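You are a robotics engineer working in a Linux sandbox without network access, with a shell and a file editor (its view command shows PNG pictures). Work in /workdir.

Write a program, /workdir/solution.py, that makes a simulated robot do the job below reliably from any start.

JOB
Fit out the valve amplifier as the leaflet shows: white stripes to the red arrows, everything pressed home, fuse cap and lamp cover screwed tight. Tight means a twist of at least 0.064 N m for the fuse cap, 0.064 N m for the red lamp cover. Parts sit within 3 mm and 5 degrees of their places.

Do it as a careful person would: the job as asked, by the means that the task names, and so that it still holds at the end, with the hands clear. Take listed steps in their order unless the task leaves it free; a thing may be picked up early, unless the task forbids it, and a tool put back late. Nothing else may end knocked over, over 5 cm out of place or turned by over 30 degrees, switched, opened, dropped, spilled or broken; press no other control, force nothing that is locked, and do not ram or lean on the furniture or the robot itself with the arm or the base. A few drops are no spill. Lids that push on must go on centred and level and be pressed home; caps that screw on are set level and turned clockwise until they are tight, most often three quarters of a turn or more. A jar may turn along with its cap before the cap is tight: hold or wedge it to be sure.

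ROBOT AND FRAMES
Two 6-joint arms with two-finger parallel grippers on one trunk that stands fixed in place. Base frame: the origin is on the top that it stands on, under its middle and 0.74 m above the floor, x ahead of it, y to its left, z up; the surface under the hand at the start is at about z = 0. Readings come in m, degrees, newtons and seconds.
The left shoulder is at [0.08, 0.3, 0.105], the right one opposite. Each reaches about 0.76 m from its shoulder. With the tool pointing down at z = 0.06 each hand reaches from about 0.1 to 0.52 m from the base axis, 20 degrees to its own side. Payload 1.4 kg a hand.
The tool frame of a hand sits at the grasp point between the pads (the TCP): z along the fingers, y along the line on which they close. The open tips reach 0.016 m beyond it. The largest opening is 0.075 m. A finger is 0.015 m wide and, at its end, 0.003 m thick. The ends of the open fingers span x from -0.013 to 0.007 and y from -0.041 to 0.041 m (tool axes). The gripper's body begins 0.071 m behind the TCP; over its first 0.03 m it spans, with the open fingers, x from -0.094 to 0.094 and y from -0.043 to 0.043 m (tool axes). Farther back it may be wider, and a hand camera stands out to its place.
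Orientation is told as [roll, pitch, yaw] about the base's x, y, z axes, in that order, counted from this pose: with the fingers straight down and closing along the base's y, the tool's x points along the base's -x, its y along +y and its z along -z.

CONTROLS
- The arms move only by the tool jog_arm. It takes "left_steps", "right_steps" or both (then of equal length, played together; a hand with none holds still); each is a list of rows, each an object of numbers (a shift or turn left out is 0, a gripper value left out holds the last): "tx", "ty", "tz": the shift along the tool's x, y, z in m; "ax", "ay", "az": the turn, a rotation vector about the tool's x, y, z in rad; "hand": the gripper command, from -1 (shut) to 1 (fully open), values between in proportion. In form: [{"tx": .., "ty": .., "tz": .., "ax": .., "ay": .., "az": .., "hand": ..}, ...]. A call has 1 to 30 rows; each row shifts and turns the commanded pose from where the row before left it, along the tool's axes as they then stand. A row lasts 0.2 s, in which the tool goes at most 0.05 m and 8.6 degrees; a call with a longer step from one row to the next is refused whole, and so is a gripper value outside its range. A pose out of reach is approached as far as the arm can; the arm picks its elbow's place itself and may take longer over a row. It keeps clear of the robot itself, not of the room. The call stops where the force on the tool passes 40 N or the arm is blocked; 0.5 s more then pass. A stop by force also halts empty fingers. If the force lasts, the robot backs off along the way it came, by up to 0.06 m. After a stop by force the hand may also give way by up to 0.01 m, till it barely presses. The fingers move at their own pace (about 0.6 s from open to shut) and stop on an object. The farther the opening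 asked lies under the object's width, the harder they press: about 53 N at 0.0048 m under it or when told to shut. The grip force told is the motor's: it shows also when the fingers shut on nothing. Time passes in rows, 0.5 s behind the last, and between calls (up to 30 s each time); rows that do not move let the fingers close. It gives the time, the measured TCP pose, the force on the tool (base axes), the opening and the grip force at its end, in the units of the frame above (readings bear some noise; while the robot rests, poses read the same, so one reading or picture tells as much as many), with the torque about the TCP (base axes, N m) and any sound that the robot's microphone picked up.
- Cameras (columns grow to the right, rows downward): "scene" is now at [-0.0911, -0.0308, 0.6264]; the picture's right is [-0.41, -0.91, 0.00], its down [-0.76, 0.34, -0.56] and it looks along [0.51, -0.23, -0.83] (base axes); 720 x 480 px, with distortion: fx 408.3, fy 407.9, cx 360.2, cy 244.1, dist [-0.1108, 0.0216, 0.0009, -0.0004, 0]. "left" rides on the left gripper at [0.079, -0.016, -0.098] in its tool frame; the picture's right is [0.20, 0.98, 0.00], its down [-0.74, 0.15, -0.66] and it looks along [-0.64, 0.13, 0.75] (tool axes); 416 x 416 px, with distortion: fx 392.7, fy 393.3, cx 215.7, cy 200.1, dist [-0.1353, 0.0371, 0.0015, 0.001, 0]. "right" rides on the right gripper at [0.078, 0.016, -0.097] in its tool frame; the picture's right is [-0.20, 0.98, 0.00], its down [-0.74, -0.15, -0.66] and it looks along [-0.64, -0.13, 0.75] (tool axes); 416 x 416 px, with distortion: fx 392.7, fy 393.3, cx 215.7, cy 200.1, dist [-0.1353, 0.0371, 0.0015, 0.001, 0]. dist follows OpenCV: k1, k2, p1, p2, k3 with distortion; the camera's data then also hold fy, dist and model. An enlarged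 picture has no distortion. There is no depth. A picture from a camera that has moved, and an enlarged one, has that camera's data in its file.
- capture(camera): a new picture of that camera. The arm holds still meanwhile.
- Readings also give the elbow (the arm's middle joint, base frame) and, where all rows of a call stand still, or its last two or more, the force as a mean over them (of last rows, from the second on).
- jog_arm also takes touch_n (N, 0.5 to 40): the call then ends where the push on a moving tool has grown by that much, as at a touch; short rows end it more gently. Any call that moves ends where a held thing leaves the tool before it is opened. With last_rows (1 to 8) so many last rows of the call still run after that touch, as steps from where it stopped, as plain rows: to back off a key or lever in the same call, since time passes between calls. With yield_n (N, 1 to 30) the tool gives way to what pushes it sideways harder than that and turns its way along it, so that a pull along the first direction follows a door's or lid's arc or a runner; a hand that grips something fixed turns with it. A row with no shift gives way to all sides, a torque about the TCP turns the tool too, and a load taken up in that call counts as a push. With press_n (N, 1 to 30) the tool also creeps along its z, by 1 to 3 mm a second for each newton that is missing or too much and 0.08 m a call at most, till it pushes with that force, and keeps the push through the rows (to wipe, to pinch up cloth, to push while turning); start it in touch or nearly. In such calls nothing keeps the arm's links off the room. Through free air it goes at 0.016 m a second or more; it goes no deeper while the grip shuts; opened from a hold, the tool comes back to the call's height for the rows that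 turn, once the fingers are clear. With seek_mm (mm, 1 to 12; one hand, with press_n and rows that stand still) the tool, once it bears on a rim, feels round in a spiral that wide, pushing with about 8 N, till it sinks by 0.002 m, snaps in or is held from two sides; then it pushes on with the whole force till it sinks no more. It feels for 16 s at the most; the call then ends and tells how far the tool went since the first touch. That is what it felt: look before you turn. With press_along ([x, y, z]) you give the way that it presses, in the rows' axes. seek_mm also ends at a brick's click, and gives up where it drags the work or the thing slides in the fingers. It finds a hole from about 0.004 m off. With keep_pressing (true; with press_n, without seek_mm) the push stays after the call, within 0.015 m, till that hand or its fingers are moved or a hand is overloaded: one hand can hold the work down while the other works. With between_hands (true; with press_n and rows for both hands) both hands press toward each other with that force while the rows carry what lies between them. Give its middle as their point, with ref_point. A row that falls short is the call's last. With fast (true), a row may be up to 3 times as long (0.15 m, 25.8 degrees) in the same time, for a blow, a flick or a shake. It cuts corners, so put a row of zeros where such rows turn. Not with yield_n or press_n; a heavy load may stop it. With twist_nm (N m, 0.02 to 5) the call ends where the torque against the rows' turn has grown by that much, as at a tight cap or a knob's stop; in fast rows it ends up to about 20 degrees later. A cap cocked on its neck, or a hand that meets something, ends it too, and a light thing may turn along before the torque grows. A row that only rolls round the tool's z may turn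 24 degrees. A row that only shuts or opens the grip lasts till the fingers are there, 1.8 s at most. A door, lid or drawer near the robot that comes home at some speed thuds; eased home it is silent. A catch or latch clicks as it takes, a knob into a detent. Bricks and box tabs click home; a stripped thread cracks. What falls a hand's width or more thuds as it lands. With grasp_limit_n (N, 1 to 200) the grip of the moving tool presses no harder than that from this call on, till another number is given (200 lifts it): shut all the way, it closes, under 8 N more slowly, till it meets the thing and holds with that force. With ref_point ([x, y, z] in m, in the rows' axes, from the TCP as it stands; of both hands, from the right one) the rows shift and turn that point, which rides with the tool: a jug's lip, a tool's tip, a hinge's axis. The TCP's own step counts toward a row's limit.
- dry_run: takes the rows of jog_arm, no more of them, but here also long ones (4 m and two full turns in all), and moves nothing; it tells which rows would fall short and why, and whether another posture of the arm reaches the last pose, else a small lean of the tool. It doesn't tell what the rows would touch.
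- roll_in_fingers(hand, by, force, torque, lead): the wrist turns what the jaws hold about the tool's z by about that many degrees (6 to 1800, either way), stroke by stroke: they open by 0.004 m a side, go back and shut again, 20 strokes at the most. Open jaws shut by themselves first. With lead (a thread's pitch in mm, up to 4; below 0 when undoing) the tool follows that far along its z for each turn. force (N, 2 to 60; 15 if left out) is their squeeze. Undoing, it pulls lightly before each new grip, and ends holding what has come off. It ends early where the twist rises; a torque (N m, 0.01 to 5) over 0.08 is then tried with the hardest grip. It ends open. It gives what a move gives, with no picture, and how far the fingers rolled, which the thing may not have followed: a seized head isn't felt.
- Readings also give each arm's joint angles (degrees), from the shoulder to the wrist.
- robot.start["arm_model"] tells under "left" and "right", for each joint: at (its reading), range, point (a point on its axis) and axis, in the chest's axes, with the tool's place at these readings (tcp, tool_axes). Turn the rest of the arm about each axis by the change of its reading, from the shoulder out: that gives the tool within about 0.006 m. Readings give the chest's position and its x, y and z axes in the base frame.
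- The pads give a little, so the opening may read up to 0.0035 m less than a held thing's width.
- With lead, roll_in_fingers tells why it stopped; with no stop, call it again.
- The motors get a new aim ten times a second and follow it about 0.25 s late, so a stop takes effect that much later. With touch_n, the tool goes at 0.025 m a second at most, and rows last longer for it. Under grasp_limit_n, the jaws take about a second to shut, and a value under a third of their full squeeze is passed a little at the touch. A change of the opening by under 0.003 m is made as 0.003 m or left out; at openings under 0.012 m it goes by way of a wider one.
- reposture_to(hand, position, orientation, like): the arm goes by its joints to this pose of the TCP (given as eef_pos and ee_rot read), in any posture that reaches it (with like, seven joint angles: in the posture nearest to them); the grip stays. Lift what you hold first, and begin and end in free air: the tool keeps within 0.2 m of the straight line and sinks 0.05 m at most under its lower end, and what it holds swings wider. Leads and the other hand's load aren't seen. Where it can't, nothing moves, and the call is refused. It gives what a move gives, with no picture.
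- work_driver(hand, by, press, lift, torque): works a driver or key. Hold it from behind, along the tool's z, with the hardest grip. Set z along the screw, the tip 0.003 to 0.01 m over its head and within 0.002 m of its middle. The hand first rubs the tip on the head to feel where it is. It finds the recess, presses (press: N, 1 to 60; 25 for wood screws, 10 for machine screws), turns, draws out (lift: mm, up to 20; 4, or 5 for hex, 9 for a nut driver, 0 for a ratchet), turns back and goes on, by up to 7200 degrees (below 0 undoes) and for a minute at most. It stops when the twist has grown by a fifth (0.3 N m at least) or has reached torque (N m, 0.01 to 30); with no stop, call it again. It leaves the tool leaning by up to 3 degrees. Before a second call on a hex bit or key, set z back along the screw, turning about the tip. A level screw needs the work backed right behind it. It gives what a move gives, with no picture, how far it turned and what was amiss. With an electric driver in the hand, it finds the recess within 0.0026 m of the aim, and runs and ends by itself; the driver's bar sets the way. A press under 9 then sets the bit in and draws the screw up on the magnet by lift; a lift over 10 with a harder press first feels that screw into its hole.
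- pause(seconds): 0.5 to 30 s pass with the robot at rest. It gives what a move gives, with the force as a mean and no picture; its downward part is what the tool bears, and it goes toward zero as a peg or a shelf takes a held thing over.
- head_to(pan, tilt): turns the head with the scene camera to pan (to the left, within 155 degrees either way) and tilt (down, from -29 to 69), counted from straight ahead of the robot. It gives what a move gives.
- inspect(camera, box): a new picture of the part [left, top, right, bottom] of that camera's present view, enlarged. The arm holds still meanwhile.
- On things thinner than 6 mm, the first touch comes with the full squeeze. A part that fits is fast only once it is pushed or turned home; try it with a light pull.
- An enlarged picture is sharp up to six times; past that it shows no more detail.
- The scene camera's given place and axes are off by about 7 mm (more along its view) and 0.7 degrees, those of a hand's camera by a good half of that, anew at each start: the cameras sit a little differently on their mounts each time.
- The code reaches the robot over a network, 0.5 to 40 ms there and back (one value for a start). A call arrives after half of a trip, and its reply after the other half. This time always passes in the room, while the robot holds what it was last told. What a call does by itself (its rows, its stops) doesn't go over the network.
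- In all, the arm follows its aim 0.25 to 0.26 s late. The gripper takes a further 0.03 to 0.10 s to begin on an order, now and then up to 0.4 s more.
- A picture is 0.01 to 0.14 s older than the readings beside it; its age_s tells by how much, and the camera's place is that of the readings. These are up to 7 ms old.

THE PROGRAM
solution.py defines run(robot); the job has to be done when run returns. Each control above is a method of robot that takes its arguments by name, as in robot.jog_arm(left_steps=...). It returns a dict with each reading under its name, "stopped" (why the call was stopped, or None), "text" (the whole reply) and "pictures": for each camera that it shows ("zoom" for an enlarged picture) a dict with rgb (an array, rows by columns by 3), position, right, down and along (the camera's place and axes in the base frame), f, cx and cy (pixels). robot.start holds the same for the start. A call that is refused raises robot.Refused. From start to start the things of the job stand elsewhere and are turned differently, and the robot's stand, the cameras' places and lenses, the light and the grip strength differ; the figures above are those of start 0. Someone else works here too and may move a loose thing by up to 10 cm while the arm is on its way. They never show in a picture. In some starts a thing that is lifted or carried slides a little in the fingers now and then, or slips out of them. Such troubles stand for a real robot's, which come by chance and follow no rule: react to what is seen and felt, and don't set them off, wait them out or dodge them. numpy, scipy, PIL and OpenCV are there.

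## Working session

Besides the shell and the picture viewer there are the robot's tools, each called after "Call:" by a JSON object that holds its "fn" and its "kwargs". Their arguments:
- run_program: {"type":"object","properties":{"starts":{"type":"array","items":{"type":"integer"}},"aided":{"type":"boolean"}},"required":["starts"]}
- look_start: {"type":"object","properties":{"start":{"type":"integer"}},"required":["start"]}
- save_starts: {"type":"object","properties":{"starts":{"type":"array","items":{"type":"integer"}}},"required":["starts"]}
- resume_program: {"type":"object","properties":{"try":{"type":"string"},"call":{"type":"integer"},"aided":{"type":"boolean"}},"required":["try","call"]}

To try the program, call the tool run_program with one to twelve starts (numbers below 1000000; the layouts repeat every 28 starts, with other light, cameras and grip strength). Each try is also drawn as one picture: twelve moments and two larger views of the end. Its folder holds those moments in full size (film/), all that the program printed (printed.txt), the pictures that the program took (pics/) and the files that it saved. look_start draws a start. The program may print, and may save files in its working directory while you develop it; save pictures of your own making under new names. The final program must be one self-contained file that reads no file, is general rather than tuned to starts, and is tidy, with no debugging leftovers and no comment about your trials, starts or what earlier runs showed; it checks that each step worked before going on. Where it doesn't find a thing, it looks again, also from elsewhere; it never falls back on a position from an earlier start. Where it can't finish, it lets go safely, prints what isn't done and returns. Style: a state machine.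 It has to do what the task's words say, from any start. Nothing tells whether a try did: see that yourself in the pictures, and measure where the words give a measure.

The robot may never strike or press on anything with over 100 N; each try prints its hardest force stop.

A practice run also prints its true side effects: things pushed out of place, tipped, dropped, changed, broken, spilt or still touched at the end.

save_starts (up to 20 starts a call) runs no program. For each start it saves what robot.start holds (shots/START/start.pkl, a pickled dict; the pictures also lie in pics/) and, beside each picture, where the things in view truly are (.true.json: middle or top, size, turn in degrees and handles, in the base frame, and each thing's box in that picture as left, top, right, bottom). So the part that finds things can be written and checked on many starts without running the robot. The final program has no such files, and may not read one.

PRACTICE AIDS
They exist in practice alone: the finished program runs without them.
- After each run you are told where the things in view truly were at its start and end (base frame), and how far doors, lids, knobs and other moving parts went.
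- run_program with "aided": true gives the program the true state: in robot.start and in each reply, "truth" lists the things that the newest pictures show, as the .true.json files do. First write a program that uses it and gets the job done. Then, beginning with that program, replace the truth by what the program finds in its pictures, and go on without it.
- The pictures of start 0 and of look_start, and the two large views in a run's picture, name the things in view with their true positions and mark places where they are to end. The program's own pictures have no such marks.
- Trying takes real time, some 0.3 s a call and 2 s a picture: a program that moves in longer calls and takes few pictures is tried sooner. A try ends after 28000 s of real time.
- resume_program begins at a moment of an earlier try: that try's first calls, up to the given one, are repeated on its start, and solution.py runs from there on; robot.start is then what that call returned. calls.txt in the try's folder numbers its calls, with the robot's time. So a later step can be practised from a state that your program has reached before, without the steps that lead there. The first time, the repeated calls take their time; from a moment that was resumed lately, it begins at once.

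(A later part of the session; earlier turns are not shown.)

```bash
cd /workdir; cat src/60_vision.py
```

```text
# ----------------------------------------------------------------------------
# Finding the parts in pictures
# ----------------------------------------------------------------------------

PALETTE = {
    "mat": [(40, 56, 79), (30, 43, 62), (58, 82, 116)],
    "dim": [(23, 31, 42), (14, 20, 28)],
    "wood": [(132, 112, 84), (85, 71, 52), (170, 146, 110)],
    "blue": [(37, 62, 115), (19, 35, 72), (55, 92, 170), (85, 118, 190)],
    "black": [(22, 22, 24), (10, 10, 11), (33, 34, 36), (30, 27, 23)],
    "brown": [(84, 54, 42), (52, 33, 25), (115, 76, 58)],
    "red": [(110, 36, 35), (62, 14, 14), (150, 55, 53), (92, 22, 22)],
    "cloth": [(114, 56, 54), (70, 33, 32)],
    "cream": [(125, 122, 112), (88, 86, 78), (185, 181, 168)],
    "metal": [(98, 100, 105), (150, 153, 160), (215, 218, 228)],
    "smoke": [(51, 56, 62), (62, 62, 64)],
    "brass": [(44, 43, 21), (95, 65, 20)],
}
BLENDS = {"grey": ("black", "smoke", "metal"), "inside": ("black", "smoke"), "dark": ("red", "black", "brown"),
          "pale": ("cream", "metal"), "steel": ("cream", "metal", "smoke"), "glass": ("dim", "wood"),
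          "ground": ("mat", "dim", "wood")}
COLOURS = list(PALETTE) + list(BLENDS)
VIEW_STEP, FACE_SAMPLES, EDGE_SAMPLES = 10 * DEG, 110, 130
LEAST_MATCH, DOUBTFUL = 0.2, 0.7
END_ON = np.cos(27 * DEG)


def colour_place(rgb):
    """Coordinates in which shading moves a colour little."""
    log = np.log(np.asarray(rgb, np.float32) + 8)
    return np.stack([log[..., 0] - log[..., 1], log[..., 2] - log[..., 1], 0.25 * log.mean(-1)], -1) / 0.06


@functools.cache
def colour_table():
    """For each colour of 64 steps a channel, how much it is of each named colour (0 to 255)."""
    places = colour_place(np.indices((64, 64, 64)).reshape(3, -1).T * 4 + 2)
    misses = np.array([np.min([np.sum((places - shade) ** 2, 1) for shade in colour_place(shades)], 0) for shades in PALETTE.values()])
    shares = np.exp((misses.min(0) - misses) / (2 + misses.min(0)))
    shares = dict(zip(PALETTE, shares / shares.sum(0)))
    return np.array([255 * sum(shares[name] for name in BLENDS.get(colour, [colour])) for colour in COLOURS]).astype(np.uint8)


def white_balance(picture, chassis, screens):
    """Gains that give the mat its own colour, or None where too little of it shows."""
    pixels = np.stack(np.meshgrid(*[np.linspace(4, size - 5, 30) for size in picture.size]), -1).reshape(-1, 2)
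    places = picture.on_level(pixels, 0.001)
    bare = (picture.rays(pixels)[:, 2] < 0) & on_mat(chassis, places) & ~screens.hide(picture.frame[:3, 3], places)
    colours = sample(cv2.blur(picture.rgb, (7, 7)), pixels[bare]).astype(float)
    blueness = colour_place(colours) @ (-1, 1, 0)
    colours = colours[(blueness > 5) & (blueness < 14)]
    return np.divide(PALETTE["mat"][0], np.median(colours, axis=0)) if len(colours) > 60 else None


class Sight:
    """A picture sorted by colour, with the known things that stand in its way."""

    def __init__(self, picture, gains, screens):
        self.picture, self.screens = picture, screens
        self.rgb = cv2.GaussianBlur(picture.rgb * np.float32(gains), (0, 0), 0.7)
        steps = np.minimum(self.rgb, 255).astype(np.int32) >> 2
        self.shares = colour_table()[:, steps @ (4096, 64, 1)].reshape(-1, picture.size[0])
        self.tones = np.sqrt(self.rgb)

    @property
    def eye(self):
        return self.picture.frame[:3, 3]

    def layer(self, colour):
        height = self.picture.size[1]
        return self.shares[COLOURS.index(colour) * height:][:height]

    def share(self, pixels, colours):
        """How much the pixels are of these colours, which are given by their numbers."""
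        inside = np.clip(pixels, 0, self.picture.size - 1)
        inside[..., 1] += colours * self.picture.size[1]
        return sample(self.shares, inside) / np.float32(255)

    def sees(self, points):
        return self.picture.holds(self.picture.project(points), 2) & ~self.screens.hide(self.eye, points)

    def edge_scores(self, points, outward, colours, width):
        """How clearly a colour ends at these points."""
        step = outward * max(width, 1.3 * self.picture.scale_at(points.reshape(-1, 3)[0]))
        inner, outer = self.picture.project(points - step), self.picture.project(points + step)
        contrast = np.linalg.norm(sample(self.tones, inner) - sample(self.tones, outer), axis=-1)
        inner_share = self.share(inner, colours)
        return 0.5 * (inner_share - self.share(outer, colours)) + 0.5 * np.tanh(contrast / 2.5) * (0.4 + 0.6 * inner_share)


@functools.cache
def part_view(kind, step):
    """Samples of a part as seen from its +x side, at so many steps from its axis.

    Each row holds a point, the outward way there and the colour's number; first come samples of faces, then of edges.
    """
    cell = kind.length / 200
    rings = []
    for (z0, r0, _), (z1, r1, colour) in zip(kind.look, kind.look[1:]):
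        if colour is None and z1 < z0:
            continue
        count = 2 + int(np.hypot(z1 - z0, r1 - r0) * MM / cell * 1.5)
        rings += [(z * MM, r * MM, COLOURS.index(colour) if colour else -1) for z, r in np.linspace((z0, r0), (z1, r1), count)]
    z, radius, colours = np.array(rings).T[..., None]
    around = np.linspace(0, 2 * np.pi, int(10 * kind.radius / cell))
    table = np.stack(np.broadcast_arrays(radius * np.cos(around), radius * np.sin(around), z, colours), -1).reshape(-1, 4)
    axes = axis_turn(1, step * VIEW_STEP)
    seen = table[:, :3] @ axes
    order = np.argsort(seen[:, 2] - (table[:, 3] == COLOURS.index("glass")), kind="stable")
    cells = np.round((seen[order, :2] - seen[:, :2].min(0)) / cell).astype(int) + 6
    index = np.full(cells.max(0) + 7, -1)
    index[cells[:, 0], cells[:, 1]] = order
    labels = np.where(index < 0, -2, table[index, 3])
    faces, edges = [], []
    for colour in np.unique(labels[labels >= 0]):
        patch = cv2.medianBlur((labels == colour).astype(np.uint8), 3)
        rim = (patch > cv2.erode(patch, np.ones((3, 3)))) & (labels == colour)
        rim &= cv2.dilate((labels == -1).astype(np.uint8), np.ones((5, 5))) == 0
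        slope = unit(-np.stack(np.gradient(cv2.GaussianBlur(patch.astype(np.float32), (0, 0), 2)), -1)) @ axes.T[:2]
        faces.append(np.insert(table[index[labels == colour]], [3, 3, 3], 0, axis=1))
        edges.append(np.column_stack([table[index[rim], :3] + 0.4 * cell * slope[rim], slope[rim], table[index[rim], 3]]))
    chance, faces, edges = np.random.default_rng(step), np.concatenate(faces), np.concatenate(edges)
    return np.concatenate([chance.choice(rows, count, replace=len(rows) < count)
                           for rows, count in ((faces, FACE_SAMPLES), (edges if len(edges) else faces, EDGE_SAMPLES))])


def agreement(sight, kind, feet, axes, width, alike=True):
    """How well poses of a part agree with a picture, and how much of each shows; poses that are alike share one view."""
    toward = unit(sight.eye - feet - axes * kind.length / 2)
    side = unit(np.cross(axes, toward))
    steps = np.round(np.arccos(np.clip(np.sum(toward * axes, -1), -1, 1)) / VIEW_STEP).astype(int)
    view = np.array([part_view(kind, step) for step in (steps[:1] if alike else steps)])
    turns = np.stack([np.cross(side, axes), side, axes], -2)
    points, colours = feet[:, None] + view[..., :3] @ turns, view[..., 6]
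    faces, edges = np.s_[:, :FACE_SAMPLES], np.s_[:, FACE_SAMPLES:]
    shows = sight.sees(points[:len(view)])
    face_scores = (1.5 * sight.share(sight.picture.project(points[faces]), colours[faces]) - 0.5) * shows[faces]
    edge_scores = sight.edge_scores(points[edges], view[edges][..., 3:6] @ turns, colours[edges], width) * shows[edges]
    return 0.4 * face_scores.mean(1) + 0.6 * edge_scores.mean(1), 0.4 * shows[faces].mean(1) + 0.6 * shows[edges].mean(1)


def climb(score, spread, rounds=7, count=70):
    """The offsets that score best, by drawing ever closer round the best so far; the score is also told how close."""
    chance, best, scatter = np.random.default_rng(0), np.zeros(len(spread)), np.diag(spread)
    for turn in range(rounds):
        draws = chance.normal(size=(count // 2, len(best))) @ scatter
        draws = best + np.concatenate([0 * draws[:1], draws, -draws])
        leaders = draws[np.argsort(-score(draws, 0.6 ** turn))[:count // 8]]
        best = leaders.mean(0)
        scatter = np.linalg.cholesky(0.6 * np.atleast_2d(np.cov(leaders.T)) + np.diag(np.square(spread)) * (0.45 * 0.6 ** turn) ** 2).T
    return best


def fit_part(sights, kind, poses, spread, reach, rounds=7):
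    """The best foot and axis among those that a function makes of offsets."""
    def score(offsets, closeness):
        feet, axes = poses(offsets)
        stray = 0.002 * np.sum((offsets / spread) ** 2, 1)
        return sum(agreement(sight, kind, feet, axes, reach * closeness)[0] for sight in sights) - stray

    feet, axes = poses(climb(score, spread, rounds)[None])
    return feet[0], axes[0]


def fit_resting(sights, bench, kind, foot, axis, reach):
    """Fits a part that stands or lies about there."""
    middle = foot + axis * kind.length / 2
    if abs(axis[2]) > 0.8:
        def poses(offsets):
            return foot + np.pad(offsets, ((0, 0), (0, 1))), np.tile(axis, (len(offsets), 1))
        return fit_part(sights, kind, poses, [reach, reach], reach / 2)

    def poses(offsets):
        return bench.laid(kind, middle + offsets * (1, 1, 0), heading(axis) + offsets[:, 2])
    return fit_part(sights, kind, poses, [reach, reach, 2.5 * reach / kind.length], reach / 2)


def bare_share(sight, bench, part):
    """The share of a part's outline beyond which the mat or a board shows, of that where one of them should."""
    pixels = sight.picture.project(part.corners())
    if pixels.min() < -2000:
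        return 0.0
    outline = pixels[ConvexHull(pixels).vertices]
    lengths = np.cumsum(np.linalg.norm(outline - np.roll(outline, 1, 0), axis=1))
    outline = np.column_stack([np.interp(np.arange(40) / 40 * lengths[-1], lengths, row, period=lengths[-1]) for row in outline.T])
    outline += unit(outline - pixels.mean(0)) * 0.004 / sight.picture.scale_at(part.middle)
    shows = sight.sees(bench.ground(sight, outline))
    return (np.sum(sight.share(outline, COLOURS.index("ground"))[shows]) + 2) / (np.sum(shows) + 6)


def quality_of(sight, bench, part):
    """How surely a picture shows this part: it has to match, to be mostly in view and to stand out from the ground."""
    score, shown = agreement(sight, part.kind, part.frame[None, :3, 3], part.frame[None, :3, 2], 0.0008)
    return float(score[0] / max(shown[0], 0.8) * np.clip((bare_share(sight, bench, part) - 0.2) / 0.55, 0, 1))


def spots(sight, bench, kind):
    """Pixels round which a picture has the kind's mark colour in front of open ground, outside of the known parts."""
    picture, layer = sight.picture, sight.layer(kind.mark[0]).astype(np.float32)
    for outline in (picture.project(part.corners()) for part in bench.parts if part.sure):
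        if outline.min() > -2000:
            cv2.fillConvexPoly(layer, cv2.convexHull(np.round(outline).astype(np.int32)), 0)
    level = picture.on_level(picture.size / 2, kind.radius)[0]
    size = max(3, int(0.8 * min(kind.radius, 0.011) / min(picture.scale_at(level), 0.002)) | 1)
    patches = cv2.GaussianBlur(layer, (0, 0), size / 2.5) + cv2.GaussianBlur(layer, (0, 0), size) / 2
    rows, columns = np.nonzero((patches == cv2.dilate(patches, np.ones((2 * size + 1, 2 * size + 1)))) & (patches > 140))
    pixels = np.column_stack([columns, rows]).astype(float)
    pixels = pixels[picture.holds(pixels, 1.5 * size)]
    if not len(pixels):
        return pixels
    places = bench.ground(sight, pixels)
    ring = circle(16) @ picture.frame[:3, :3].T
    around = picture.project(places[:, None] + ring * (kind.radius + min(kind.length / 2, 0.018)))
    bare = sight.share(around, COLOURS.index("ground")).mean(1)
    return pixels[(picture.rays(pixels)[:, 2] < 0) & on_mat(bench.chassis, places) & sight.sees(places) & (bare > 0.15)]


def likelihood(kind, feet, axes):
    """A penalty for ways of resting that a part would hardly come to."""
    upright, lying = axes[..., 2] > 0.8, abs(axes[..., 2]) <= 0.8
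    if kind.stripe:
        usual = lying | upright & (feet[..., 2] > 0.004)
    else:
        usual = upright if kind in (KNOB, CAP, BULB, FUSE) else lying
    return np.where(usual, 0.0, -0.12)


def explain(sight, bench, kind, pixel, solids):
    """The part that best explains a spot of its mark colour, or None."""
    mark = kind.mark[1] * MM
    level = circle(24)
    tops = np.array([0.0, TRAY_TOP, RACK_TOP])
    places = np.concatenate([sight.picture.on_level(pixel, kind.radius + top) for top in tops])
    misfits = abs(bench.level_at(places) - tops)
    places = places[misfits == misfits.min()]
    slides = (-0.026, -0.013, 0, 0.013, 0.026) if kind in (SHIELD, CAPACITOR) else (0,)
    middles = np.concatenate([place + level * (kind.length / 2 - mark + slide) for place in places for slide in slides])
    feet, axes = bench.laid(kind, middles, np.resize(heading(level), len(middles)))
    for upright in (True, False) if kind in (SHIELD, KNOB, CAPACITOR, CAP) else (True,):
        for height in (mark - kind.length / 4, mark, mark + kind.length / 4):
            ground = bench.stood(kind, sight.picture.on_level(pixel, height)[0])[0][2]
            foot, axis = bench.stood(kind, sight.picture.on_level(pixel, ground + height)[0], upright)
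            feet, axes = np.vstack([feet, foot]), np.vstack([axes, axis])
    scores, shown = agreement(sight, kind, feet, axes, 0.25 * kind.radius, alike=False)
    cores = feet[:, None] + axes[:, None] * np.array([0.35, 0.5, 0.8])[:, None] * kind.length
    scores += likelihood(kind, feet, axes)
    scores[(gaps(solids, cores, 0.4 * kind.radius, floor=False) < 0) | (shown < 0.4)] = -1
    fits = []
    while len(fits) < 3 and scores.max() > max([0.2] + [0.6 * part.quality for part in fits]):
        best = np.argmax(scores)
        foot, axis = fit_resting([sight], bench, kind, feet[best], axes[best], 0.3 * kind.radius + 0.001)
        fits.append(Part(kind, resting_frame(foot, axis)))
        fits[-1].quality = quality_of(sight, bench, fits[-1]) + likelihood(kind, foot, axis)
        scores[axes @ axes[best] > 0.8] = -1
    return max(fits, key=lambda part: part.quality, default=None)


def overlap(first, second):
    cores = first.point(np.array([0.2, 0.5, 0.8]) * first.kind.length)
    return gaps(second.solids(), cores, 0.5 * first.kind.radius, floor=False) < 0


def find_parts(sights, bench, kinds):
    """Parts of these kinds that show and do not overlap, best first."""
    solids, found = bench.fixtures() + [solid for part in bench.parts if part.sure for solid in part.solids()], []
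    for kind in kinds:
        seeds = [(sight, pixel) for sight in sights for pixel in spots(sight, bench, kind)]
        for sight, pixel in sorted(seeds, key=lambda seed: np.max(abs(seed[1] / seed[0].picture.size - 0.5))):
            sure = [solid for part in found if part.quality > part.kind.least + 0.05 for solid in part.solids()]
            ray = np.linspace(*bench.ground(sight, pixel[None]), *sight.picture.on_level(pixel, 0.1), 30)
            if gaps(sure, ray, 0.002, floor=False) > 0:
                part = explain(sight, bench, kind, pixel, solids)
                if part and part.quality > LEAST_MATCH:
                    part.quality = min(refit(sight, bench, part, 0.1 * kind.radius + 0.0012), 2.2 * part.quality)
                    if part.quality > DOUBTFUL * kind.least:
                        found.append(part)
    kept = []
    for part in sorted(found, key=lambda part: -part.quality / part.kind.least * part.kind.length ** 0.3):
        if not any(overlap(part, other) or overlap(other, part) for other in kept):
            kept.append(part)
    return kept


def study(sight, part):
    """Learns what a picture tells of a valve's stripe or of a shield's closed end."""
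    if part.kind.stripe:
        find_stripe(sight, part)
    if part.kind is SHIELD and not part.oriented:
        find_closed_end(sight, part)


def find_stripe(sight, part):
    """Turns a valve's frame to its stripe, or to where that can still be; returns whether it shows."""
    ring, step = circle(len(STRIPE_ANGLES)) @ part.frame[:3, :3].T, STRIPE_ANGLES[1]
    points = part.point(np.linspace(*part.kind.stripe, 9) * MM)[:, None] + 0.0143 * ring
    shows = sight.sees(points)
    if part.kind is CAPACITOR:
        shows &= ~Screens([part.solids()[1].corners()]).hide(sight.eye, points)
    facing = np.where(shows.sum(0) >= 4, ring @ unit(sight.eye - points.mean((0, 1))), 0.0)
    white = sample(sight.rgb, sight.picture.project(points)).min(-1)
    ridges = np.ma.median(np.ma.array(white - np.maximum(np.roll(white, 4, 1), np.roll(white, -4, 1)), mask=~shows), 0).filled(0)
    ridges = np.where(facing > 0.25, ridges, 0.0)
    best = np.argmax(ridges)
    found = ridges[best] > 30
    if found:
        offsets = np.arange(-4, 5)
        weights = np.maximum(ridges.take(best + offsets, mode="wrap") - ridges[best] / 3, 0)
        turn, part.stripe_seen = best + offsets @ weights / weights.sum(), True
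        part.no_stripe[:] = False
    else:
        bare = facing > 0.45
        part.no_stripe = bare if np.all(part.no_stripe | bare) else part.no_stripe | bare
        turn = 0
        if part.no_stripe[0]:
            apart = abs(wrap(STRIPE_ANGLES[:, None] - STRIPE_ANGLES[part.no_stripe])).min(1)
            turn, part.stripe_seen = np.argmax(apart), False
            part.no_stripe = np.roll(part.no_stripe, -turn)
    part.frame = part.frame @ spun(turn * step)
    return found


def find_closed_end(sight, part):
    """Puts a shield the right way round if its nearer end shows: the closed one has a small hole."""
    facing = unit(sight.eye - part.middle) @ part.frame[:3, 2]
    face = part.frame @ pose(place=(0, 0, SHIELD.length * (facing > 0)))
    if abs(facing) < 0.35 or not sight.sees(apply(face, 0.011 * circle(8) + 0.001 * np.sign(facing) * UP)).all():
        return
    centres = level_grid((-0.008, 0.008), (-0.008, 0.008), 0.0, 0.0007).reshape(-1, 1, 3)
    rings = [sample(sight.tones, sight.picture.project(apply(face, centres + radius * circle(20)))) for radius in (0.0038, 0.0061, 0.0087, 0.011)]
    inner, rim, outer = np.linalg.norm(np.diff(rings, axis=0), axis=-1)
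    hole = np.percentile(rim - np.maximum(inner, outer), 35, axis=1).max()
    if not 0.2 < hole < 0.5:
        if (hole > 0.3) != (facing > 0):
            part.move_to(part.point(SHIELD.length), -part.frame[:3, 2])
        part.oriented = True


def rack_holes(sight, rack, reach=0.024):
    """The holes of the rack that show within a reach of where they are expected, and their pixels."""
    picture, step = sight.picture, 0.0008
    grid = level_grid((-0.14, 0.14), (-0.08, 0.08), RACK_TOP, step)
    red = sample(sight.rgb[..., 0], picture.project(apply(rack, grid))) + 1
    wood = cv2.morphologyEx(red, cv2.MORPH_CLOSE, cv2.getStructuringElement(cv2.MORPH_ELLIPSE, (37, 37)))
    drawing = pattern(0.0145, step, 1, [(0, 0, 0.0105, 0)])
    match = cv2.matchTemplate(np.pad(np.clip(red / wood, 0.65, 0.9), len(drawing) // 2, mode="edge"), drawing, cv2.TM_CCOEFF_NORMED)
    holes, pixels = [], []
    for hole in np.insert(RACK_HOLES, 2, RACK_TOP, axis=1):
        score, cell = peak_of(np.where(np.linalg.norm(grid - hole, axis=-1) < reach + 0.003, match, -1)) or (0, np.zeros(2))
        centre = grid[0, 0] + np.append(cell, 0) * step
        rim = picture.project(apply(rack, centre + 0.011 * circle(12)))
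        if score > 0.9 and np.linalg.norm(centre - hole) < reach and picture.holds(rim, 0).all():
            holes.append(hole)
            pixels.append(picture.project(apply(rack, centre)))
    return np.reshape(holes, (-1, 3)), np.reshape(pixels, (-1, 2))


def find_fuse(sights, bench):
    """The fuse where it stands in one of the tray's stands, or None."""
    found = []
    for foot, sight in itertools.product(apply(bench.tray, np.insert(FUSE_STANDS, 2, TRAY_TOP, axis=1)), sights):
        if sight.sees(foot + 0.025 * UP):
            fuse = Part(FUSE, pose(place=foot))
            fuse.quality = refit(sight, bench, fuse)
            found.append(fuse)
    return max((fuse for fuse in found if fuse.quality > DOUBTFUL * FUSE.least), key=lambda fuse: fuse.quality, default=None)


def fit_outline(sights, frame, corners_for, colour):
    """Shifts and turns a flat-standing thing until its outline, which depends on the eye, meets the pictures."""
    shares = np.linspace(0.06, 0.94, 24)[:, None, None]

    def score(offsets, closeness):
        frames = frame @ pose(axis_turn(2, offsets[:, 2]), offsets * (1, 1, 0))
        total = 0
        for sight in sights:
            starts, ends, outward = corners_for(apply(inverse(frame), sight.eye))
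            points = apply(frames, (starts + shares * (ends - starts)).reshape(-1, 3))
            shows = sight.sees(points[0])
            if shows.any():
                ways = np.tile(outward, (len(shares), 1))[shows] @ frame[:3, :3].T
                total = total + sight.edge_scores(points[:, shows], ways, COLOURS.index(colour), 0.02 * closeness).sum(1)
        return total - 0.01 * np.sum(offsets ** 2, 1)

    return frame @ flat_pose(*climb(score, [0.018, 0.018, 3 * DEG], 9))


def board_outline(half, top):
    def corners_for(eye):
        outward = np.array([(1, 0, 0), (0, 1, 0), (-1, 0, 0), (0, -1, 0)])
        middles, sideways = outward * (*half, 0), np.cross(UP, outward) * (*half, 0)
        middles[:, 2] = np.where(np.sum((eye - middles) * outward, 1) > 0, 0, top)
        return middles - sideways, middles + sideways, outward
    return corners_for


def leaflet_outline(eye):
    rise = axis_turn(1, LEAFLET_LEAN)[:, 2]
    left, right = np.array([0, LEAFLET_HALF, 0]), np.array([0, -LEAFLET_HALF, 0])
    top = rise * LEAFLET_HEIGHT
    return (np.array([left, right, left, left + top]), np.array([left + top, right + top, right, right + top]),
            np.array([(0, 1, 0), (0, -1, 0), -rise, rise]))
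```

```bash
cd /workdir; cat dev/wrap.py; cat dev/rec.py; cat /tmp/w/sub.py; cat /tmp/w/a4.py; sed -n 1,249p src/40_space.py | grep -n "def \|^class \|^[A-Z_, ]* =" 
```

```text
"""Dev harness: logs states, saves annotated pictures and a record of looks."""
import sys,time,pickle,warnings,traceback,os; sys.path.insert(0,'/workdir/dev'); warnings.simplefilter('ignore')
import sol
from sol import *
np.set_printoptions(precision=1,suppress=True,linewidth=220)
_f=open('log.txt','w'); _t=time.time(); J=[None]; TR=[[]]; TC=[None]; N=[0]; LIMIT=[1500]
def L(*a): print('%4.0f'%(J[0].rig.reply['clock'] if J[0] else 0),*a,file=_f,flush=True)
def extra(r): return ' | '.join(l for l in r['text'].split('\n') if not l.startswith(('left_','right_','chest','head','clock','left joints','right joints','truth')))
def around(obj,name,after=None,before=None):
    f=getattr(obj,name)
    def g(*a,**k):
        s=before(*a,**k) if before else None
        r=f(*a,**k)
        if after: after(r,s,*a,**k)
        return r
    setattr(obj,name,g)
def ch(p): return apply(inverse(J[0].bench.chassis),p)*1000
def truth_of(part):
    if TC[0] is None or J[0].bench is None: return None
    G=J[0].bench.chassis@inverse(TC[0]); T=[(apply(G,t['centre']),t) for t in TR[0] if t['name']==part.kind.name and 'centre' in t]
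    if not T: return None
    c,t=min(T,key=lambda e:np.linalg.norm(e[0]-part.middle)); return c,wrap(t.get('yaw',0)*DEG+heading(G[:3,0])),t.get('tilt')
def vs(part):
    t=truth_of(part)
    return '' if t is None else 'err %s tyaw %.0f/%.0f ttilt %s'%((part.middle-t[0])*1000,t[1]/DEG,heading(part.frame[:3,0 if part.stands else 2])/DEG,t[2])
def line(im,p,pts,col,closed=False):
    px=p.project(pts)
    if px.min()>-3000: cv2.polylines(im,[np.round((px*2+.5)*16).astype(np.int32)],closed,col,1,cv2.LINE_AA,4)
def outline(im,p,kind,frame,col):
    for h in (0,kind.length) if not kind.stripe else (.002,.014,.033,kind.length):
        line(im,p,apply(frame,kind.radius_at(h)*circle(24)+h*UP),col,True)
    if kind.stripe: line(im,p,apply(frame,[(.0143,0,.012),(.0143,0,.016)]),(0,0,255))
def shot(tag,sight,part,**k):
    N[0]+=1; p=sight.picture; im=cv2.resize(p.rgb[...,::-1].copy(),None,fx=2,fy=2,interpolation=cv2.INTER_CUBIC)
    outline(im,p,part.kind,part.frame,(0,255,0)); cv2.putText(im,'%d %s %s'%(N[0],tag,part.kind.name),(5,22),0,.7,(0,255,255),2)
    os.makedirs('m',exist_ok=True); cv2.imwrite('m/%03d.jpg'%N[0],im); rig=J[0].rig; B=J[0].bench
    d=dict(p.__dict__); d['rgb']=cv2.imencode('.png',p.rgb)[1]
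    pickle.dump(dict(tag=tag,pic=d,kind=part.kind.name,frame=part.frame,truth=truth_of(part),gains=J[0].eyes.gains[p.camera],joints={s:rig.joints(s) for s in SIDES},width={s:rig.width(s) for s in SIDES},
      chassis=B.chassis,rack=B.rack,tray=B.tray,leaflet=B.leaflet,parts=[(q.kind.name,q.frame,q.quality,q.fitted) for q in B.parts if q is not part],**k),open('m/%03d.pkl'%N[0],'wb'))
    return '#%d'%N[0]
def harness(robot,steps=None,kinds=None):
    job=Job(robot); J[0]=job; rig=job.rig
    if steps:
        for s in job.seats: s.done=s.step not in steps or bool(kinds and s.kind not in kinds)
    FO=lambda side:np.array(rig.reply[side+'_contact_force'])
    def jogged(side,joints,*a,**k): Q['jog']=np.reshape(joints,(-1,6))
    around(rig,'jog',before=jogged)
    def called(r,s,control,**k):
        if 'truth' in r and control in('capture','inspect'):
            TR[0]=r['truth']
            for t in r['truth']:
                if t['name']=='amplifier chassis': TC[0]=flat_pose(*t['centre'][:2],(t['yaw']+90)*DEG)@pose(place=(-.0045,.002,0))
        if r.get('stopped') or 'heard' in r['text'] or 'out of reach' in r['text']: L('   !',control,extra(r)[:300])
        if 'out of reach' in r['text'] and control=='jog_arm': L('     rows',np.round(Q['jog'][::3]/DEG).astype(int).tolist())
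    around(rig,'call',called)
    for st in State:
        if st is State.DONE: continue
        def make(st,f):
            def g():
                t=time.process_time()
                if rig.reply['clock']>LIMIT[0] and st is State.CHOOSE: L('TIME LIMIT'); return State.FINISH
                if rig.reply['clock']>LIMIT[0]+150: raise RuntimeError('time limit')
                try: r=f()
                except Trouble as e: L('TROUBLE in',st.value,':',e); raise
                B=job.bench; x=''
                if st in(State.SURVEY,State.SEARCH): x=str([(k.name,int(B.missing(k))) for k in KINDS if B.missing(k)])+' unseen %d'%len(job.eyes.unseen)
                if st is State.CHOOSE and r is State.APPROACH: x='=== %s at %s stands %d may_seat %d cost %.1f %s'%(job.part.kind.name,ch(job.part.middle),job.part.stands,job.may_seat,job.pick.cost,job.pick.side)
                if st is State.CARRY: x='-> %s %s'%('SEAT' if isinstance(job.place,Seat) else 'hole' if isinstance(job.place,Hole) else 'stand' if job.frame[2,2]>.8 else 'lay',ch(job.frame[:3,3]))+' toolz %s'%(rig.tool(job.arms.side)[:3,2]*100)
                L(st.value,'cpu %.1f'%(time.process_time()-t),x); return r
            return g
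        setattr(job,st.value,make(st,getattr(job,st.value)))
    def refitted(r,s,sight,bench,part,*a):
        if sight.picture.camera!='scene' and part is job.part: L('   check',shot('check',sight,part,prior=s),'q %.2f'%r,'moved',(part.frame[:3,3]-s[:3,3])*1000,'stripe',int(part.stripe_seen),'or',int(part.oriented),vs(part))
    around(sol,'refit',refitted,lambda sight,bench,part,*a:part.frame.copy())
    Q={}
    _fs=sol.find_stripe
    def held(r,s,sight,part,tool):
        Q.update(held=r)
        if r<.5*part.kind.least: L('   MISTAKEN',shot('hand',sight,part,prior=part.frame,level=None),'q %.2f'%r,vs(part))
    around(sol,'fit_held',held); around(sol,'find_stripe',lambda r,s,*a:Q.update(stripe=r))
    around(Eyes,'register',lambda r,s,*a:Q.update(reg=r))
    around(Eyes,'give_up',lambda r,s,e,part:L('   GIVE UP',part.kind.name,ch(part.middle)))
    around(rig.calibration,'take_in_level',lambda r,s,p,point,level:L('   level %.1f'%((point[2]-level)*1000),'->',(apply(r,point)-point)*1000))
    def looked(r,s,eyes,target=None,level=None):
        part=eyes.arms.held; d=step_between(s,eyes.arms.grip)
        L('   inhand',shot('hand',r,part,prior=rig.tool(eyes.arms.side)@s,level=level),'q %.2f'%Q['held'],'reg',Q['reg'],'stripe',int(Q.get('stripe',0)),'d',d[:3]*1000,d[3:]/DEG,'foot',ch(part.frame[:3,3]),vs(part))
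    around(Eyes,'look_in_hand',looked,lambda eyes,*a,**k:eyes.arms.grip.copy())
    around(Eyes,'find_holder',lambda r,s,eyes,sight,kind,place:L('   holder',ch(r),'d',(r-place)*1000))
    around(sol,'rack_holes',lambda r,s,*a:Q.update(holes=len(r[0])))
    def racked(r,s,eyes,sight,doubt):
        B=job.bench; c=sight.picture.camera; d=(sight.picture.frame@inverse(s[1]))
        L('   rack',c,'n',Q['holes'],r,'el %.0f'%(np.arcsin(-sight.picture.frame[2,2])/DEG),'d',(B.rack[:2,3]-s[0][:2,3])*1000,'%.1f'%(heading((inverse(s[0])@B.rack)[:3,0])/DEG),'cam moved',(apply(d,B.rack[:3,3])-B.rack[:3,3])*1000,Rotation.from_matrix(d[:3,:3]).as_rotvec()/DEG)
    around(Eyes,'find_rack',racked,lambda eyes,sight,doubt:(job.bench.rack.copy(),sight.picture.frame.copy()))
    around(rig,'push',lambda r,s,side,point,force:L('   push',force,'foot',ch(apply(rig.tool(side),point)),'F',FO(side)))
    around(Hands,'take',lambda r,s,h,part,pick:L('   take w %.1f'%(h.width*1000),'miss',step_between(pick.tool,rig.tool(pick.side))[:3]*1000,'F',FO(pick.side),'g',rig.reply[pick.side+'_grasp_force']))
    around(sol,'fit_near',lambda r,s,sight,*a:Q.update(near=r,sight=sight))
    def confirmed(r,s,eyes,part):
        f,m=Q['near']; x=''; p=Part(part.kind,f.copy())
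        if part.kind.stripe: x='stripe %d %.1f'%(_fs(Q['sight'],p),wrap(heading(p.frame[:3,0])-heading(job.bench.chassis[:3,0])-np.pi)/DEG)
        t=truth_of(part)
        if t and part.kind.stripe: x+=' TRUEYAW %.1f'%(wrap(t[1]-heading(job.bench.chassis[:3,0]))/DEG)
        L('   CONFIRM',shot('confirm',Q['sight'],p,prior=part.frame),part.kind.name,'q %.2f'%m,'d',(f[:3,3]-part.frame[:3,3])*1000,'tilt %.1f'%(np.arccos(f[2,2])/DEG),vs(part),x)
    around(Eyes,'find_seated',confirmed)
    foot=lambda:ch(apply(rig.tool(job.arms.side),job.arms.grip[:3,3]))
    around(Hands,'slide_in',lambda r,s,h,place,frame,way:L('   slide',way,'->',r,'foot',foot(),'aim',ch(frame[:3,3])))
    around(Hands,'lower_in',lambda r,s,h,place,frame:L('   lower ->',r,'foot',foot(),'aim',ch(frame[:3,3])))
    around(Hands,'stir',None,lambda h,frame,height,radius:L('   stir %.1f from'%(radius*1000),foot(),'F',FO(job.arms.side)))
    around(Descent,'hover_at',lambda r,s,d,*a:L('   hover miss',d.miss()*1000))
    around(rig,'twist',lambda r,s,side:L('   twist %.2f'%r,'w %.1f'%(rig.width(side)*1000),'z %.1f'%(rig.tool(side)[2,3]*1000),'F',FO(side)))
    around(rig,'would_reach',lambda r,s,side,tool:r or L('   would not reach',side,own_arm_gaps(side,joints_for(side,tool))*1000))
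    return job
def go(job):
    try: job.run()
    except Exception: L(traceback.format_exc()); print('CRASH')
    L('END real %.0f cpu %.0f'%(time.time()-_t,time.process_time()))
from data import *
KIND={k.name:k for k in KINDS+[FUSE_POST,LAMP_POST]}
def recs(pattern,tags=None,kinds=None):
    out=[]
    for f in sorted(glob.glob('/workdir/runs/'+pattern+'/m/*.pkl')):
        d=pickle.load(open(f,'rb'))
        if (tags and d['tag'] not in tags) or (kinds and not any(k in d['kind'] for k in kinds)): continue
        d['p']=thaw(d['pic']); d['name']=f.split('/')[3].replace('start','')+'#'+f[-7:-4]; out.append(d)
    return out
def bench_for(d):
    B=Bench(d['chassis']); B.rack,B.tray,B.leaflet=d['rack'],d['tray'],d['leaflet']; B.parts=[Part(KIND[n],f,quality=q,fitted=x) for n,f,q,x in d['parts']]; return B
def sight_for(d,B=None):
    B=B or bench_for(d); return Sight(d['p'],d['gains'],Screens(bodies_for(d,B,d['p'].camera)+[s.corners() for p in B.parts if p.sure for s in p.solids()]))
def unroll(p,frame,zr,half,res=.00008):
    """picture resampled on the plane through the axis that faces the camera"""
    F=along_axis(frame[:3,2],frame[:3,3],p.frame[:3,3]-frame[:3,3])
    z,y=np.meshgrid(np.arange(*zr,res),np.arange(-half,half,res))
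    return np.ascontiguousarray(sample(p.rgb,p.project(apply(F,np.stack([0*y,y,z],-1))))[...,::-1])
def overlay(d,kind,frame,s,size=460,text=''):
    p=d['p']; loc,_=CONTOURS[kind].edges(apply(inverse(frame),p.frame[:3,3]),max(kind.radius/MM/14,.4)); P=apply(frame,loc); ok=s.sees(P); px=p.project(P[ok] if ok.any() else P)
    c=(px.min(0)+px.max(0))/2; k=size/(np.ptp(px,axis=0).max()*1.15+10); M=np.array([[k,0,size/2-k*c[0]],[0,k,size/2-k*c[1]]])
    im=cv2.warpAffine(p.rgb[...,::-1].copy(),M,(size,size),flags=cv2.INTER_CUBIC); im=(255*(im/255)**.75).astype(np.uint8)
    for x in (px-c)*k+size/2: cv2.circle(im,tuple(np.round(x*16).astype(int)),12,(0,255,0),-1,cv2.LINE_AA,4)
    cv2.putText(im,d['name']+' '+text,(3,14),0,.45,(0,255,255)); return im
def shape_of(d):
    k=KIND[d['kind']]; return FUSE_IN_STAND if k is FUSE and abs(d['frame'][2,3]-TRAY_TOP)<.003 and d['tag']!='hand' else k
def sub(f,a,b,n=1):
    f='/workdir/src/'+f.replace('.py','')+'.py' if '/' not in f else f
    s=open(f).read(); assert s.count(a)>=1,(f,a); assert n==0 or s.count(a)==1,('many',f,a); open(f,'w').write(s.replace(a,b))
def between(f,a,z,b):
    """replace from a up to (not including) z"""
    f='/workdir/src/'+f.replace('.py','')+'.py' if '/' not in f else f
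    s=open(f).read(); assert s.count(a)==1,(f,a,s.count(a)); i=s.index(a); j=s.index(z,i+1) if z else len(s); open(f,'w').write(s[:i]+b+s[j:])
import sys; sys.path.insert(0,'/workdir/dev')
from rec import *
np.set_printoptions(precision=1,suppress=True,linewidth=200)
last=None
for f in sorted(glob.glob('/workdir/runs/02[3-8]*/m/*.pkl')):
    d=pickle.load(open(f,'rb'))
    if d['tag']!='hand' or d['truth'] is None: last=None; continue
    k=KIND[d['kind']]; side=d['pic']['camera']; T=tool_pose(side,d['joints'][side]); R=T[:3,:3]
    a,b=d['prior'],d['frame']; ma,mb=(x[:3,3]+x[:3,2]*k.length/2 for x in (a,b)); c,yaw,tilt=d['truth']
    e0,e1=(c-ma)@R*1000,(c-mb)@R*1000; sh=(mb-ma)@R*1000
    if last is not None and np.linalg.norm(e0)>np.linalg.norm(last)+2.5 and np.linalg.norm(e0)>4.5 and np.linalg.norm(e1)<np.linalg.norm(e0)-1.5:
        ta,tb=(np.arccos(x[2,2])/DEG for x in (a,b))
        print(f.split('/')[3].replace('start','')+'#'+f[-7:-4],d['kind'][:9].ljust(9),'prev',last,'now',e0,'sh',sh,'tilt %.0f>%.0f true %s'%(ta,tb,tilt),'g',(-UP@R).round(1),'w %.1f'%(d['width'][side]*1000))
    last=e1
6:FAR, FLOOR_GIVE = 0.06, 0.002
7:TIP_Z, FINGER_EDGE_X = 0.016, 0.007
11:class Solid:
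18:    def distance(self, points):
26:    def corners(self):
34:def box(frame, low, high):
38:def cylinder(frame, radius, bottom, top, centre=(0.0, 0.0)):
42:def rod(start, end, radius):
46:def gaps(solids, centres, radii, floor=True):
61:def finger_back(z):
66:def finger_thickness(z):
70:def hand_spheres(side, opening):
85:LINK_SPHERES = [np.array(spheres) for spheres in (
89:KEEP_OFF = [(rod(start, end, 0), distances) for start, end, distances in (
95:def arm_spheres(side, joints, on_tool):
103:def own_arm_gaps(side, joints):
114:def arm_solids(side, joints):
124:def idle_arm(side, joints):
129:def finger_corners(tool, opening):
136:class Screens:
139:    def __init__(self, bodies):
144:    def hide(self, eye, points):
159:def trunk_solids():
166:def sweep(start, end):
171:class Router:
174:    ROOM, RANGE = 0.022, (JOINT_LOW + 7 * DEG, JOINT_HIGH - 7 * DEG)
176:    def __init__(self, side, solids, on_tool):
179:    def all_gaps(self, joints):
183:    def gaps(self, joints):
188:    def ways_out(self, joints):
198:    def route(self, start, goal):
203:        def is_free(first, second):
234:    def rows(self, route):
```

```bash
cd /workdir; cp -r src bak/src_1525; sed -n 55,170p src/40_space.py; cat dev/data.py; cat dev/symb.py
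```

```text
            near = np.flatnonzero((abs(x - middle[0]) < extent[0] + reach) & (abs(y - middle[1]) < extent[1] + reach)
                                  & (abs(z - middle[2]) < extent[2] + reach))
            least[near] = np.minimum(least[near], solid.distance(flat[near]) - radii[near])
    return least.reshape(centres.shape[:-1]).min(-1)


def finger_back(z):
    """How far the finger's slanted edge reaches along the tool's x."""
    return np.interp(z, (-0.058, -0.04, TIP_Z), (-0.095, -0.058, -0.007))


def finger_thickness(z):
    return np.interp(z, (-0.058, -0.02, TIP_Z), (0.028, 0.012, 0.003))


def hand_spheres(side, opening):
    """Spheres (x, y, z, radius) that fill the hand, in the tool's frame."""
    spheres = []
    for z in (0.0145, 0.008, 0.0, -0.01, -0.022, -0.036, -0.052):
        thickness = finger_thickness(z)
        radius = min(thickness / 2, 0.006)
        for x in np.linspace(FINGER_EDGE_X - radius, finger_back(z) + radius, 2 if z > 0 else 3 if z > -0.03 else 4):
            for out in {radius, thickness - radius}:
                spheres += [(x, sign * (opening / 2 + out), z, radius) for sign in (-1, 1)]
    spheres += [(x, y, -0.076, 0.016) for x in (-0.084, -0.059, -0.034, -0.009) for y in (-0.031, 0, 0.031)]
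    spheres += [(-0.044, 0, z, 0.032) for z in (-0.11, -0.145)] + [(-0.085, 0, -0.102, 0.018)]
    spheres += [(x, -0.016 * SIDES[side] * (x + 0.02) / 0.1, -0.122, 0.01) for x in (0.0, 0.025, 0.05)]
    return np.array(spheres + [(0.085, -0.016 * SIDES[side], -0.109, 0.022)])


LINK_SPHERES = [np.array(spheres) for spheres in (
    [(0, 0, 0.18, 0.048), (0, 0, UPPER_ARM, 0.06)],
    [(0.03, 0, 0.05, 0.058)] + [(x, 0, 0.06, 0.042) for x in (0.09, 0.15, 0.2)],
    [(0, 0, 0, 0.045), (0.05, 0, -0.02, 0.04), (0.06, 0, -0.065, 0.045), (0, 0, -WRIST_DROP, 0.036)])]
KEEP_OFF = [(rod(start, end, 0), distances) for start, end, distances in (
    ((0.06, 0.3, 0), (0.06, 0.3, 0.105), (0.139, 0, 0.082)), ((0.06, 0.22, -0.02), (0.06, 0.38, -0.02), (0.142, 0, 0.087)),
    ((0.06, -0.3, 0), (0.06, -0.3, 0.105), (0.139, 0, 0.082)), ((0.06, -0.22, -0.02), (0.06, -0.38, -0.02), (0.142, 0.163, 0.087)),
    ((0, 0, -0.1), (0, 0, 0), (0.147, 0, 0)), ((0, 0, 0.15), (-0.1, 0, 0.57), (0, 0.095, 0)))]


def arm_spheres(side, joints, on_tool):
    """Centres and radii of the spheres of the arm's links and of those that ride on the tool."""
    frames = link_frames(side, np.reshape(joints, (-1, 6)))
    sets = LINK_SPHERES + [on_tool]
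    centres = [apply(frame, spheres[..., :3]) for frame, spheres in zip(frames[:3] + frames[-1:], sets)]
    return np.concatenate(centres, -2), np.concatenate([spheres[..., 3].ravel()[:spheres.shape[-2]] for spheres in sets])


def own_arm_gaps(side, joints):
    """How far palm, knuckles and camera are from where the robot would stop them: near the upper arm, an arm's foot or the mast."""
    upper, *_, tool = link_frames(side, np.reshape(joints, (-1, 6)))
    points = [(-0.035, 0, -0.055), (-0.01, 0, -0.08), (0.085, -0.016 * SIDES[side], -0.109)]
    least = rod((0, 0, 0), (0, 0, UPPER_ARM), 0).distance(apply(inverse(upper) @ tool, points)) - (0.11, 0, 0.062)
    points = apply(tool, points) * (1, SIDES[side], 1)
    for bar, keep_off in KEEP_OFF:
        least = np.minimum(least, bar.distance(points) - keep_off)
    return least.min(-1)


def arm_solids(side, joints):
    """The arm and its hand, without the fingers."""
    upper, fore, wrist, _, tool = link_frames(side, joints)
    lens = (0.085, -0.016 * SIDES[side], -0.109)
    return [rod(upper[:3, 3], fore[:3, 3], 0.045), rod(apply(fore, (-0.06, 0, 0.03)), apply(fore, (0.07, 0, 0.03)), 0.065),
            rod(apply(fore, (0, 0, 0.06)), wrist[:3, 3], 0.045), box(wrist, (-0.045, -0.045, -0.11), (0.105, 0.045, 0.045)),
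            box(tool, (-0.1, -0.047, -0.095), (0.008, 0.047, -0.058)), cylinder(tool, 0.033, -0.17, -0.09, (-0.044, 0)),
            rod(apply(tool, (-0.02, 0, -0.122)), apply(tool, lens), 0.009), box(tool @ pose(place=lens), [-0.02] * 3, [0.02] * 3)]


def idle_arm(side, joints):
    """The space that the other arm has to keep out of."""
    return [Solid(solid.frame, solid.half + 0.025, solid.is_round) for solid in arm_solids(side, joints)]


def finger_corners(tool, opening):
    """The corner points of each of the two fingers."""
    corners = np.array([(x, opening / 2 + out, z) for z in (TIP_Z, -0.04, -0.058)
                        for x, out in ((FINGER_EDGE_X, 0), (FINGER_EDGE_X, finger_thickness(z)), (finger_back(z), 0))])
    return [apply(tool, corners * (1, sign, 1)) for sign in (-1, 1)]


class Screens:
    """Convex bodies, given by their corners, that hide what is behind them."""

    def __init__(self, bodies):
        self.planes = [np.unique(ConvexHull(corners).equations.round(7), axis=0) for corners in bodies]
        self.middles = np.reshape([corners.mean(0) for corners in bodies], (-1, 3))
        self.radii = np.array([np.linalg.norm(corners - corners.mean(0), axis=1).max() for corners in bodies])

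    def hide(self, eye, points):
        rays = np.reshape(points, (-1, 3)) - eye
        hidden = np.zeros(len(rays), bool)
        if len(rays):
            way, distances = unit(rays.mean(0)), np.linalg.norm(self.middles - eye, axis=1)
            apart = np.arccos(np.clip(unit(self.middles - eye) @ way, -1, 1)) - np.arcsin(np.minimum(self.radii / distances, 1))
            for index in np.flatnonzero((apart < np.arccos(min((unit(rays) @ way).min(), 1))) | (distances < self.radii)):
                planes = self.planes[index]
                start, slope = planes[:, :3] @ eye + planes[:, 3], rays @ planes[:, :3].T
                if start.max() > 0 and not np.any((start > 0) & (start + slope.min(0) > 0)):
                    reach = -start / np.where(abs(slope) < 1e-12, 1e-12, slope)
                    hidden |= np.where(slope < 0, reach, 0).max(1) < np.where(slope >= 0, reach, 1).min(1).clip(max=0.995)
        return hidden.reshape(np.shape(points)[:-1])


def trunk_solids():
    solids = [cylinder(pose(), 0.056, -0.1, 0.03), rod((0, 0, 0), (-0.01, 0, 0.2), 0.035), rod((0, 0, 0.15), (-0.1, 0, 0.57), 0.035)]
    for root in (pose(place=arm_root(side) * (1, 1, 0)) for side in SIDES):
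        solids += [cylinder(root, 0.047, 0, 0.14), box(root, (-0.039, -0.104, -0.1), (0.039, 0.104, 0.002))]
    return solids


def sweep(start, end):
    """The size of a joint move, roughly in rows at the plain pace."""
    return np.max(abs(end - start) / (np.array([6, 6, 6.5, 8, 8, 8]) * DEG), axis=-1)


import sys,glob,pickle,time,warnings; sys.path.insert(0,'/workdir/dev'); sys.path.insert(0,'/workdir'); warnings.simplefilter('ignore')
from sol import *
from mont import mont
np.set_printoptions(precision=1,suppress=True,linewidth=200)
def thaw(d):
    p=Picture.__new__(Picture); p.__dict__.update(d); p.rgb=cv2.imdecode(d['rgb'],1); return p
def load(i,pics=True):
    f=[f for n in (14,15,16,17) for f in glob.glob(f'/workdir/runs/0{n}_start{i}/rec.pkl')][-1]
    D=pickle.load(open(f,'rb')); T={}
    for r in D['rec']:
        if pics: r['p']=thaw(r['pic'])
        for t in r['truth']:
            if 'centre' in t and not any(u['name']==t['name'] and np.linalg.norm(np.subtract(u['centre'],t['centre']))<.01 for u in T.values()): T[len(T)]=t
    D['truth']=list(T.values()); D['chassis']=D['rec'][-1]['chassis']; D['start']=pickle.load(open(f'/workdir/shots/{i}/start.pkl','rb'))
    return D
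def true_chassis(D):
    t=[t for t in D['truth'] if t['name']=='amplifier chassis']
    if t: return flat_pose(*t[0]['centre'][:2],(t[0]['yaw']+90)*DEG)@pose(place=(-.0045,.002,0))
    return flat_pose(.3405,-.278,0)
def truths(D):
    G=D['chassis']@inverse(true_chassis(D)); out=[]
    for t in D['truth']:
        t=dict(t); t['c']=apply(G,t['centre']); t['y']=t.get('yaw',0)*DEG+heading(G[:3,0]); out.append(t)
    return out
def draw(im,p,pts,col=(0,255,0),closed=True,k=1):
    px=p.project(pts)
    if px.min()>-3000: cv2.polylines(im,[np.round((px*k+(k-1)/2)*16).astype(np.int32)],closed,col,1,cv2.LINE_AA,4)
def bgr(p,k=1): return cv2.resize(p.rgb[...,::-1].copy(),None,fx=k,fy=k,interpolation=cv2.INTER_CUBIC)
def bodies_for(r,bench,cam,fx=True):
    b=[s.corners() for s in bench.fixtures()] if fx else [s.corners() for s in bench.fixtures()[:10]]
    for S in SIDES:
        if S!=cam: b+=[s.corners() for s in arm_solids(S,r['joints'][S])]
        b+=finger_corners(tool_pose(S,r['joints'][S]),r['width'][S])
    return b
def recalibrate(D,tiles=True):
    C=Calibration(D['start']); C.nominal_mount=D['mount']; C.state=D['state'].copy(); C.covariance=D['cov'].copy()
    R=[r for r in D['rec'] if r['p'].camera=='scene']
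    if tiles:
        for r in R:
            if r['tag']=='wide': C.head_moved()
            elif r['tag']=='tile': r['n']=C.take_in(r['p'],Screens([]),.012)
    C.head_moved()
    for r in R: C.locate(r['p'])
    D['chassis']=C.chassis; return C
def scene_setup(i,tiles=True):
    D=load(i); R=[r for r in D['rec'][1:] if r['p'].camera=='scene']; recalibrate(D,tiles); B=Bench(D['chassis']); S=[]; g=np.ones(3)
    for r in R:
        sc=Screens(bodies_for(r,B,'scene',False)); h=white_balance(r['p'],B.chassis,sc); g=g if h is None else h; r['g']=h; S.append(Sight(r['p'],g,sc))
    B.rack=fit_outline(S,B.rack,board_outline(RACK_HALF,RACK_TOP),'wood'); B.tray=fit_outline(S,B.tray,board_outline(TRAY_HALF,TRAY_TOP),'wood'); B.leaflet=fit_outline(S,B.leaflet,leaflet_outline,'pale')
    for s,r in zip(S,R): s.screens=Screens(bodies_for(r,B,'scene'))
    return D,B,[s for s,r in zip(S,R) if r['tag']=='tile'],[s for s,r in zip(S,R) if r['tag']=='wide']
from data import *
KIND={k.name:k for k in KINDS}; LAY=pickle.load(open('/workdir/dev/layouts.pkl','rb'))
def bench_of(i):
    d=LAY[i]; B=Bench(d['chassis']); B.rack,B.tray,B.leaflet=d['rack'],d['tray'],d['leaflet']; B.parts=[Part(KIND[n],resting_frame(f[:3,3],f[:3,2]),stripe_seen=True) for n,f in d['parts']]
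    return B,Calibration(pickle.load(open(f'/workdir/shots/{i}/start.pkl','rb')))
def future(B,seats): return [s for seat in seats if not seat.done for s in Part(seat.kind,seat.frame(B.chassis)).solids()]
class PO:
    joints=lambda s:PARK
    would_reach=lambda s,t:own_arm_gaps(s,joints_for(s,t))[0]>-.012
def leg(B,C,p,seat,seats,may):
    pl=Plan(C,B,p,[seat],future(B,seats)); pk=pl.pick(may,PO)
    if not pk or pk.cost>HOPELESS: return ('NOPICK' if not pk else 'NOPLAN(seat %.1f)'%pl.to_seat.min())+str(apply(inverse(B.chassis),p.middle)[:2]*100),None
    grip=inverse(pk.tool)@p.frame; ch=next(pl.puts(pk.side,pk.opening,grip,may,True),None)
    if not ch: return 'NOPUT',None
    where,p.frame=ch; T=inverse(grip); lean=np.arctan2(-(spun(-heading(T[:3,1])-np.pi/2)@T)[0,2],-T[2,2])/DEG
    return '%s%s%.0f%s '%('!'*int(pk.cost>7),pk.side[0],lean,'S' if isinstance(where,Seat) else 'h' if isinstance(where,Hole) else 's' if p.stands else 'l'),where
def exposed(B,C,p,seats):
    step=min(s.step for s in seats if s.kind is p.kind)
    before=[x for s in seats if not s.done and s.step<=step and not(s.kind is p.kind and sum(q.kind is p.kind and not q.done for q in seats)==1) for x in Part(s.kind,s.frame(B.chassis)).solids()]
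    if gaps(before,p.middle+[[0,0,.05]],.09,floor=False)>.05: return False
    return Reaches(C,B.obstacles([p])+before,p,[rest_of(p)[0]],grasps_of(p.kind),.3).cost.min(initial=9)>1.1
if __name__=='__main__':
  for i in map(int,sys.argv[1:]):
    B,C=bench_of(i); seats=leaflet_seats(); t0=time.time(); o=[]; legs=0
    for p in B.parts:
        if exposed(B,C,p,seats):
            t,w=leg(B,C,p,[s for s in seats if s.kind is p.kind][0],seats,False); legs+=1; o.append('*'+p.kind.name[:4]+':'+t.strip())
    for seat in seats:
        parts=[p for p in B.parts if p.kind is seat.kind and not p.fitted]
        if not parts: o.append('-'); continue
        picks=[Plan(C,B,p,[seat],future(B,seats)).pick(True,PO) for p in parts]
        k=min(range(len(parts)),key=lambda k:picks[k].cost if picks[k] else 99); p=parts[k]; txt=seat.kind.name.split()[0][:4]+seat.kind.name.split()[1][:2]+':'
        for n in range(6):
            t,where=leg(B,C,p,seat,seats,True); txt+=t; legs+=1
            if not isinstance(where,Rest): break
        else: txt+='LOOP'
        p.frame=seat.frame(B.chassis); p.fitted=seat.done=True; o.append(txt.strip())
    print(i,'legs',legs,'%.0fs'%(time.time()-t0),'|'.join(o),flush=True)
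```

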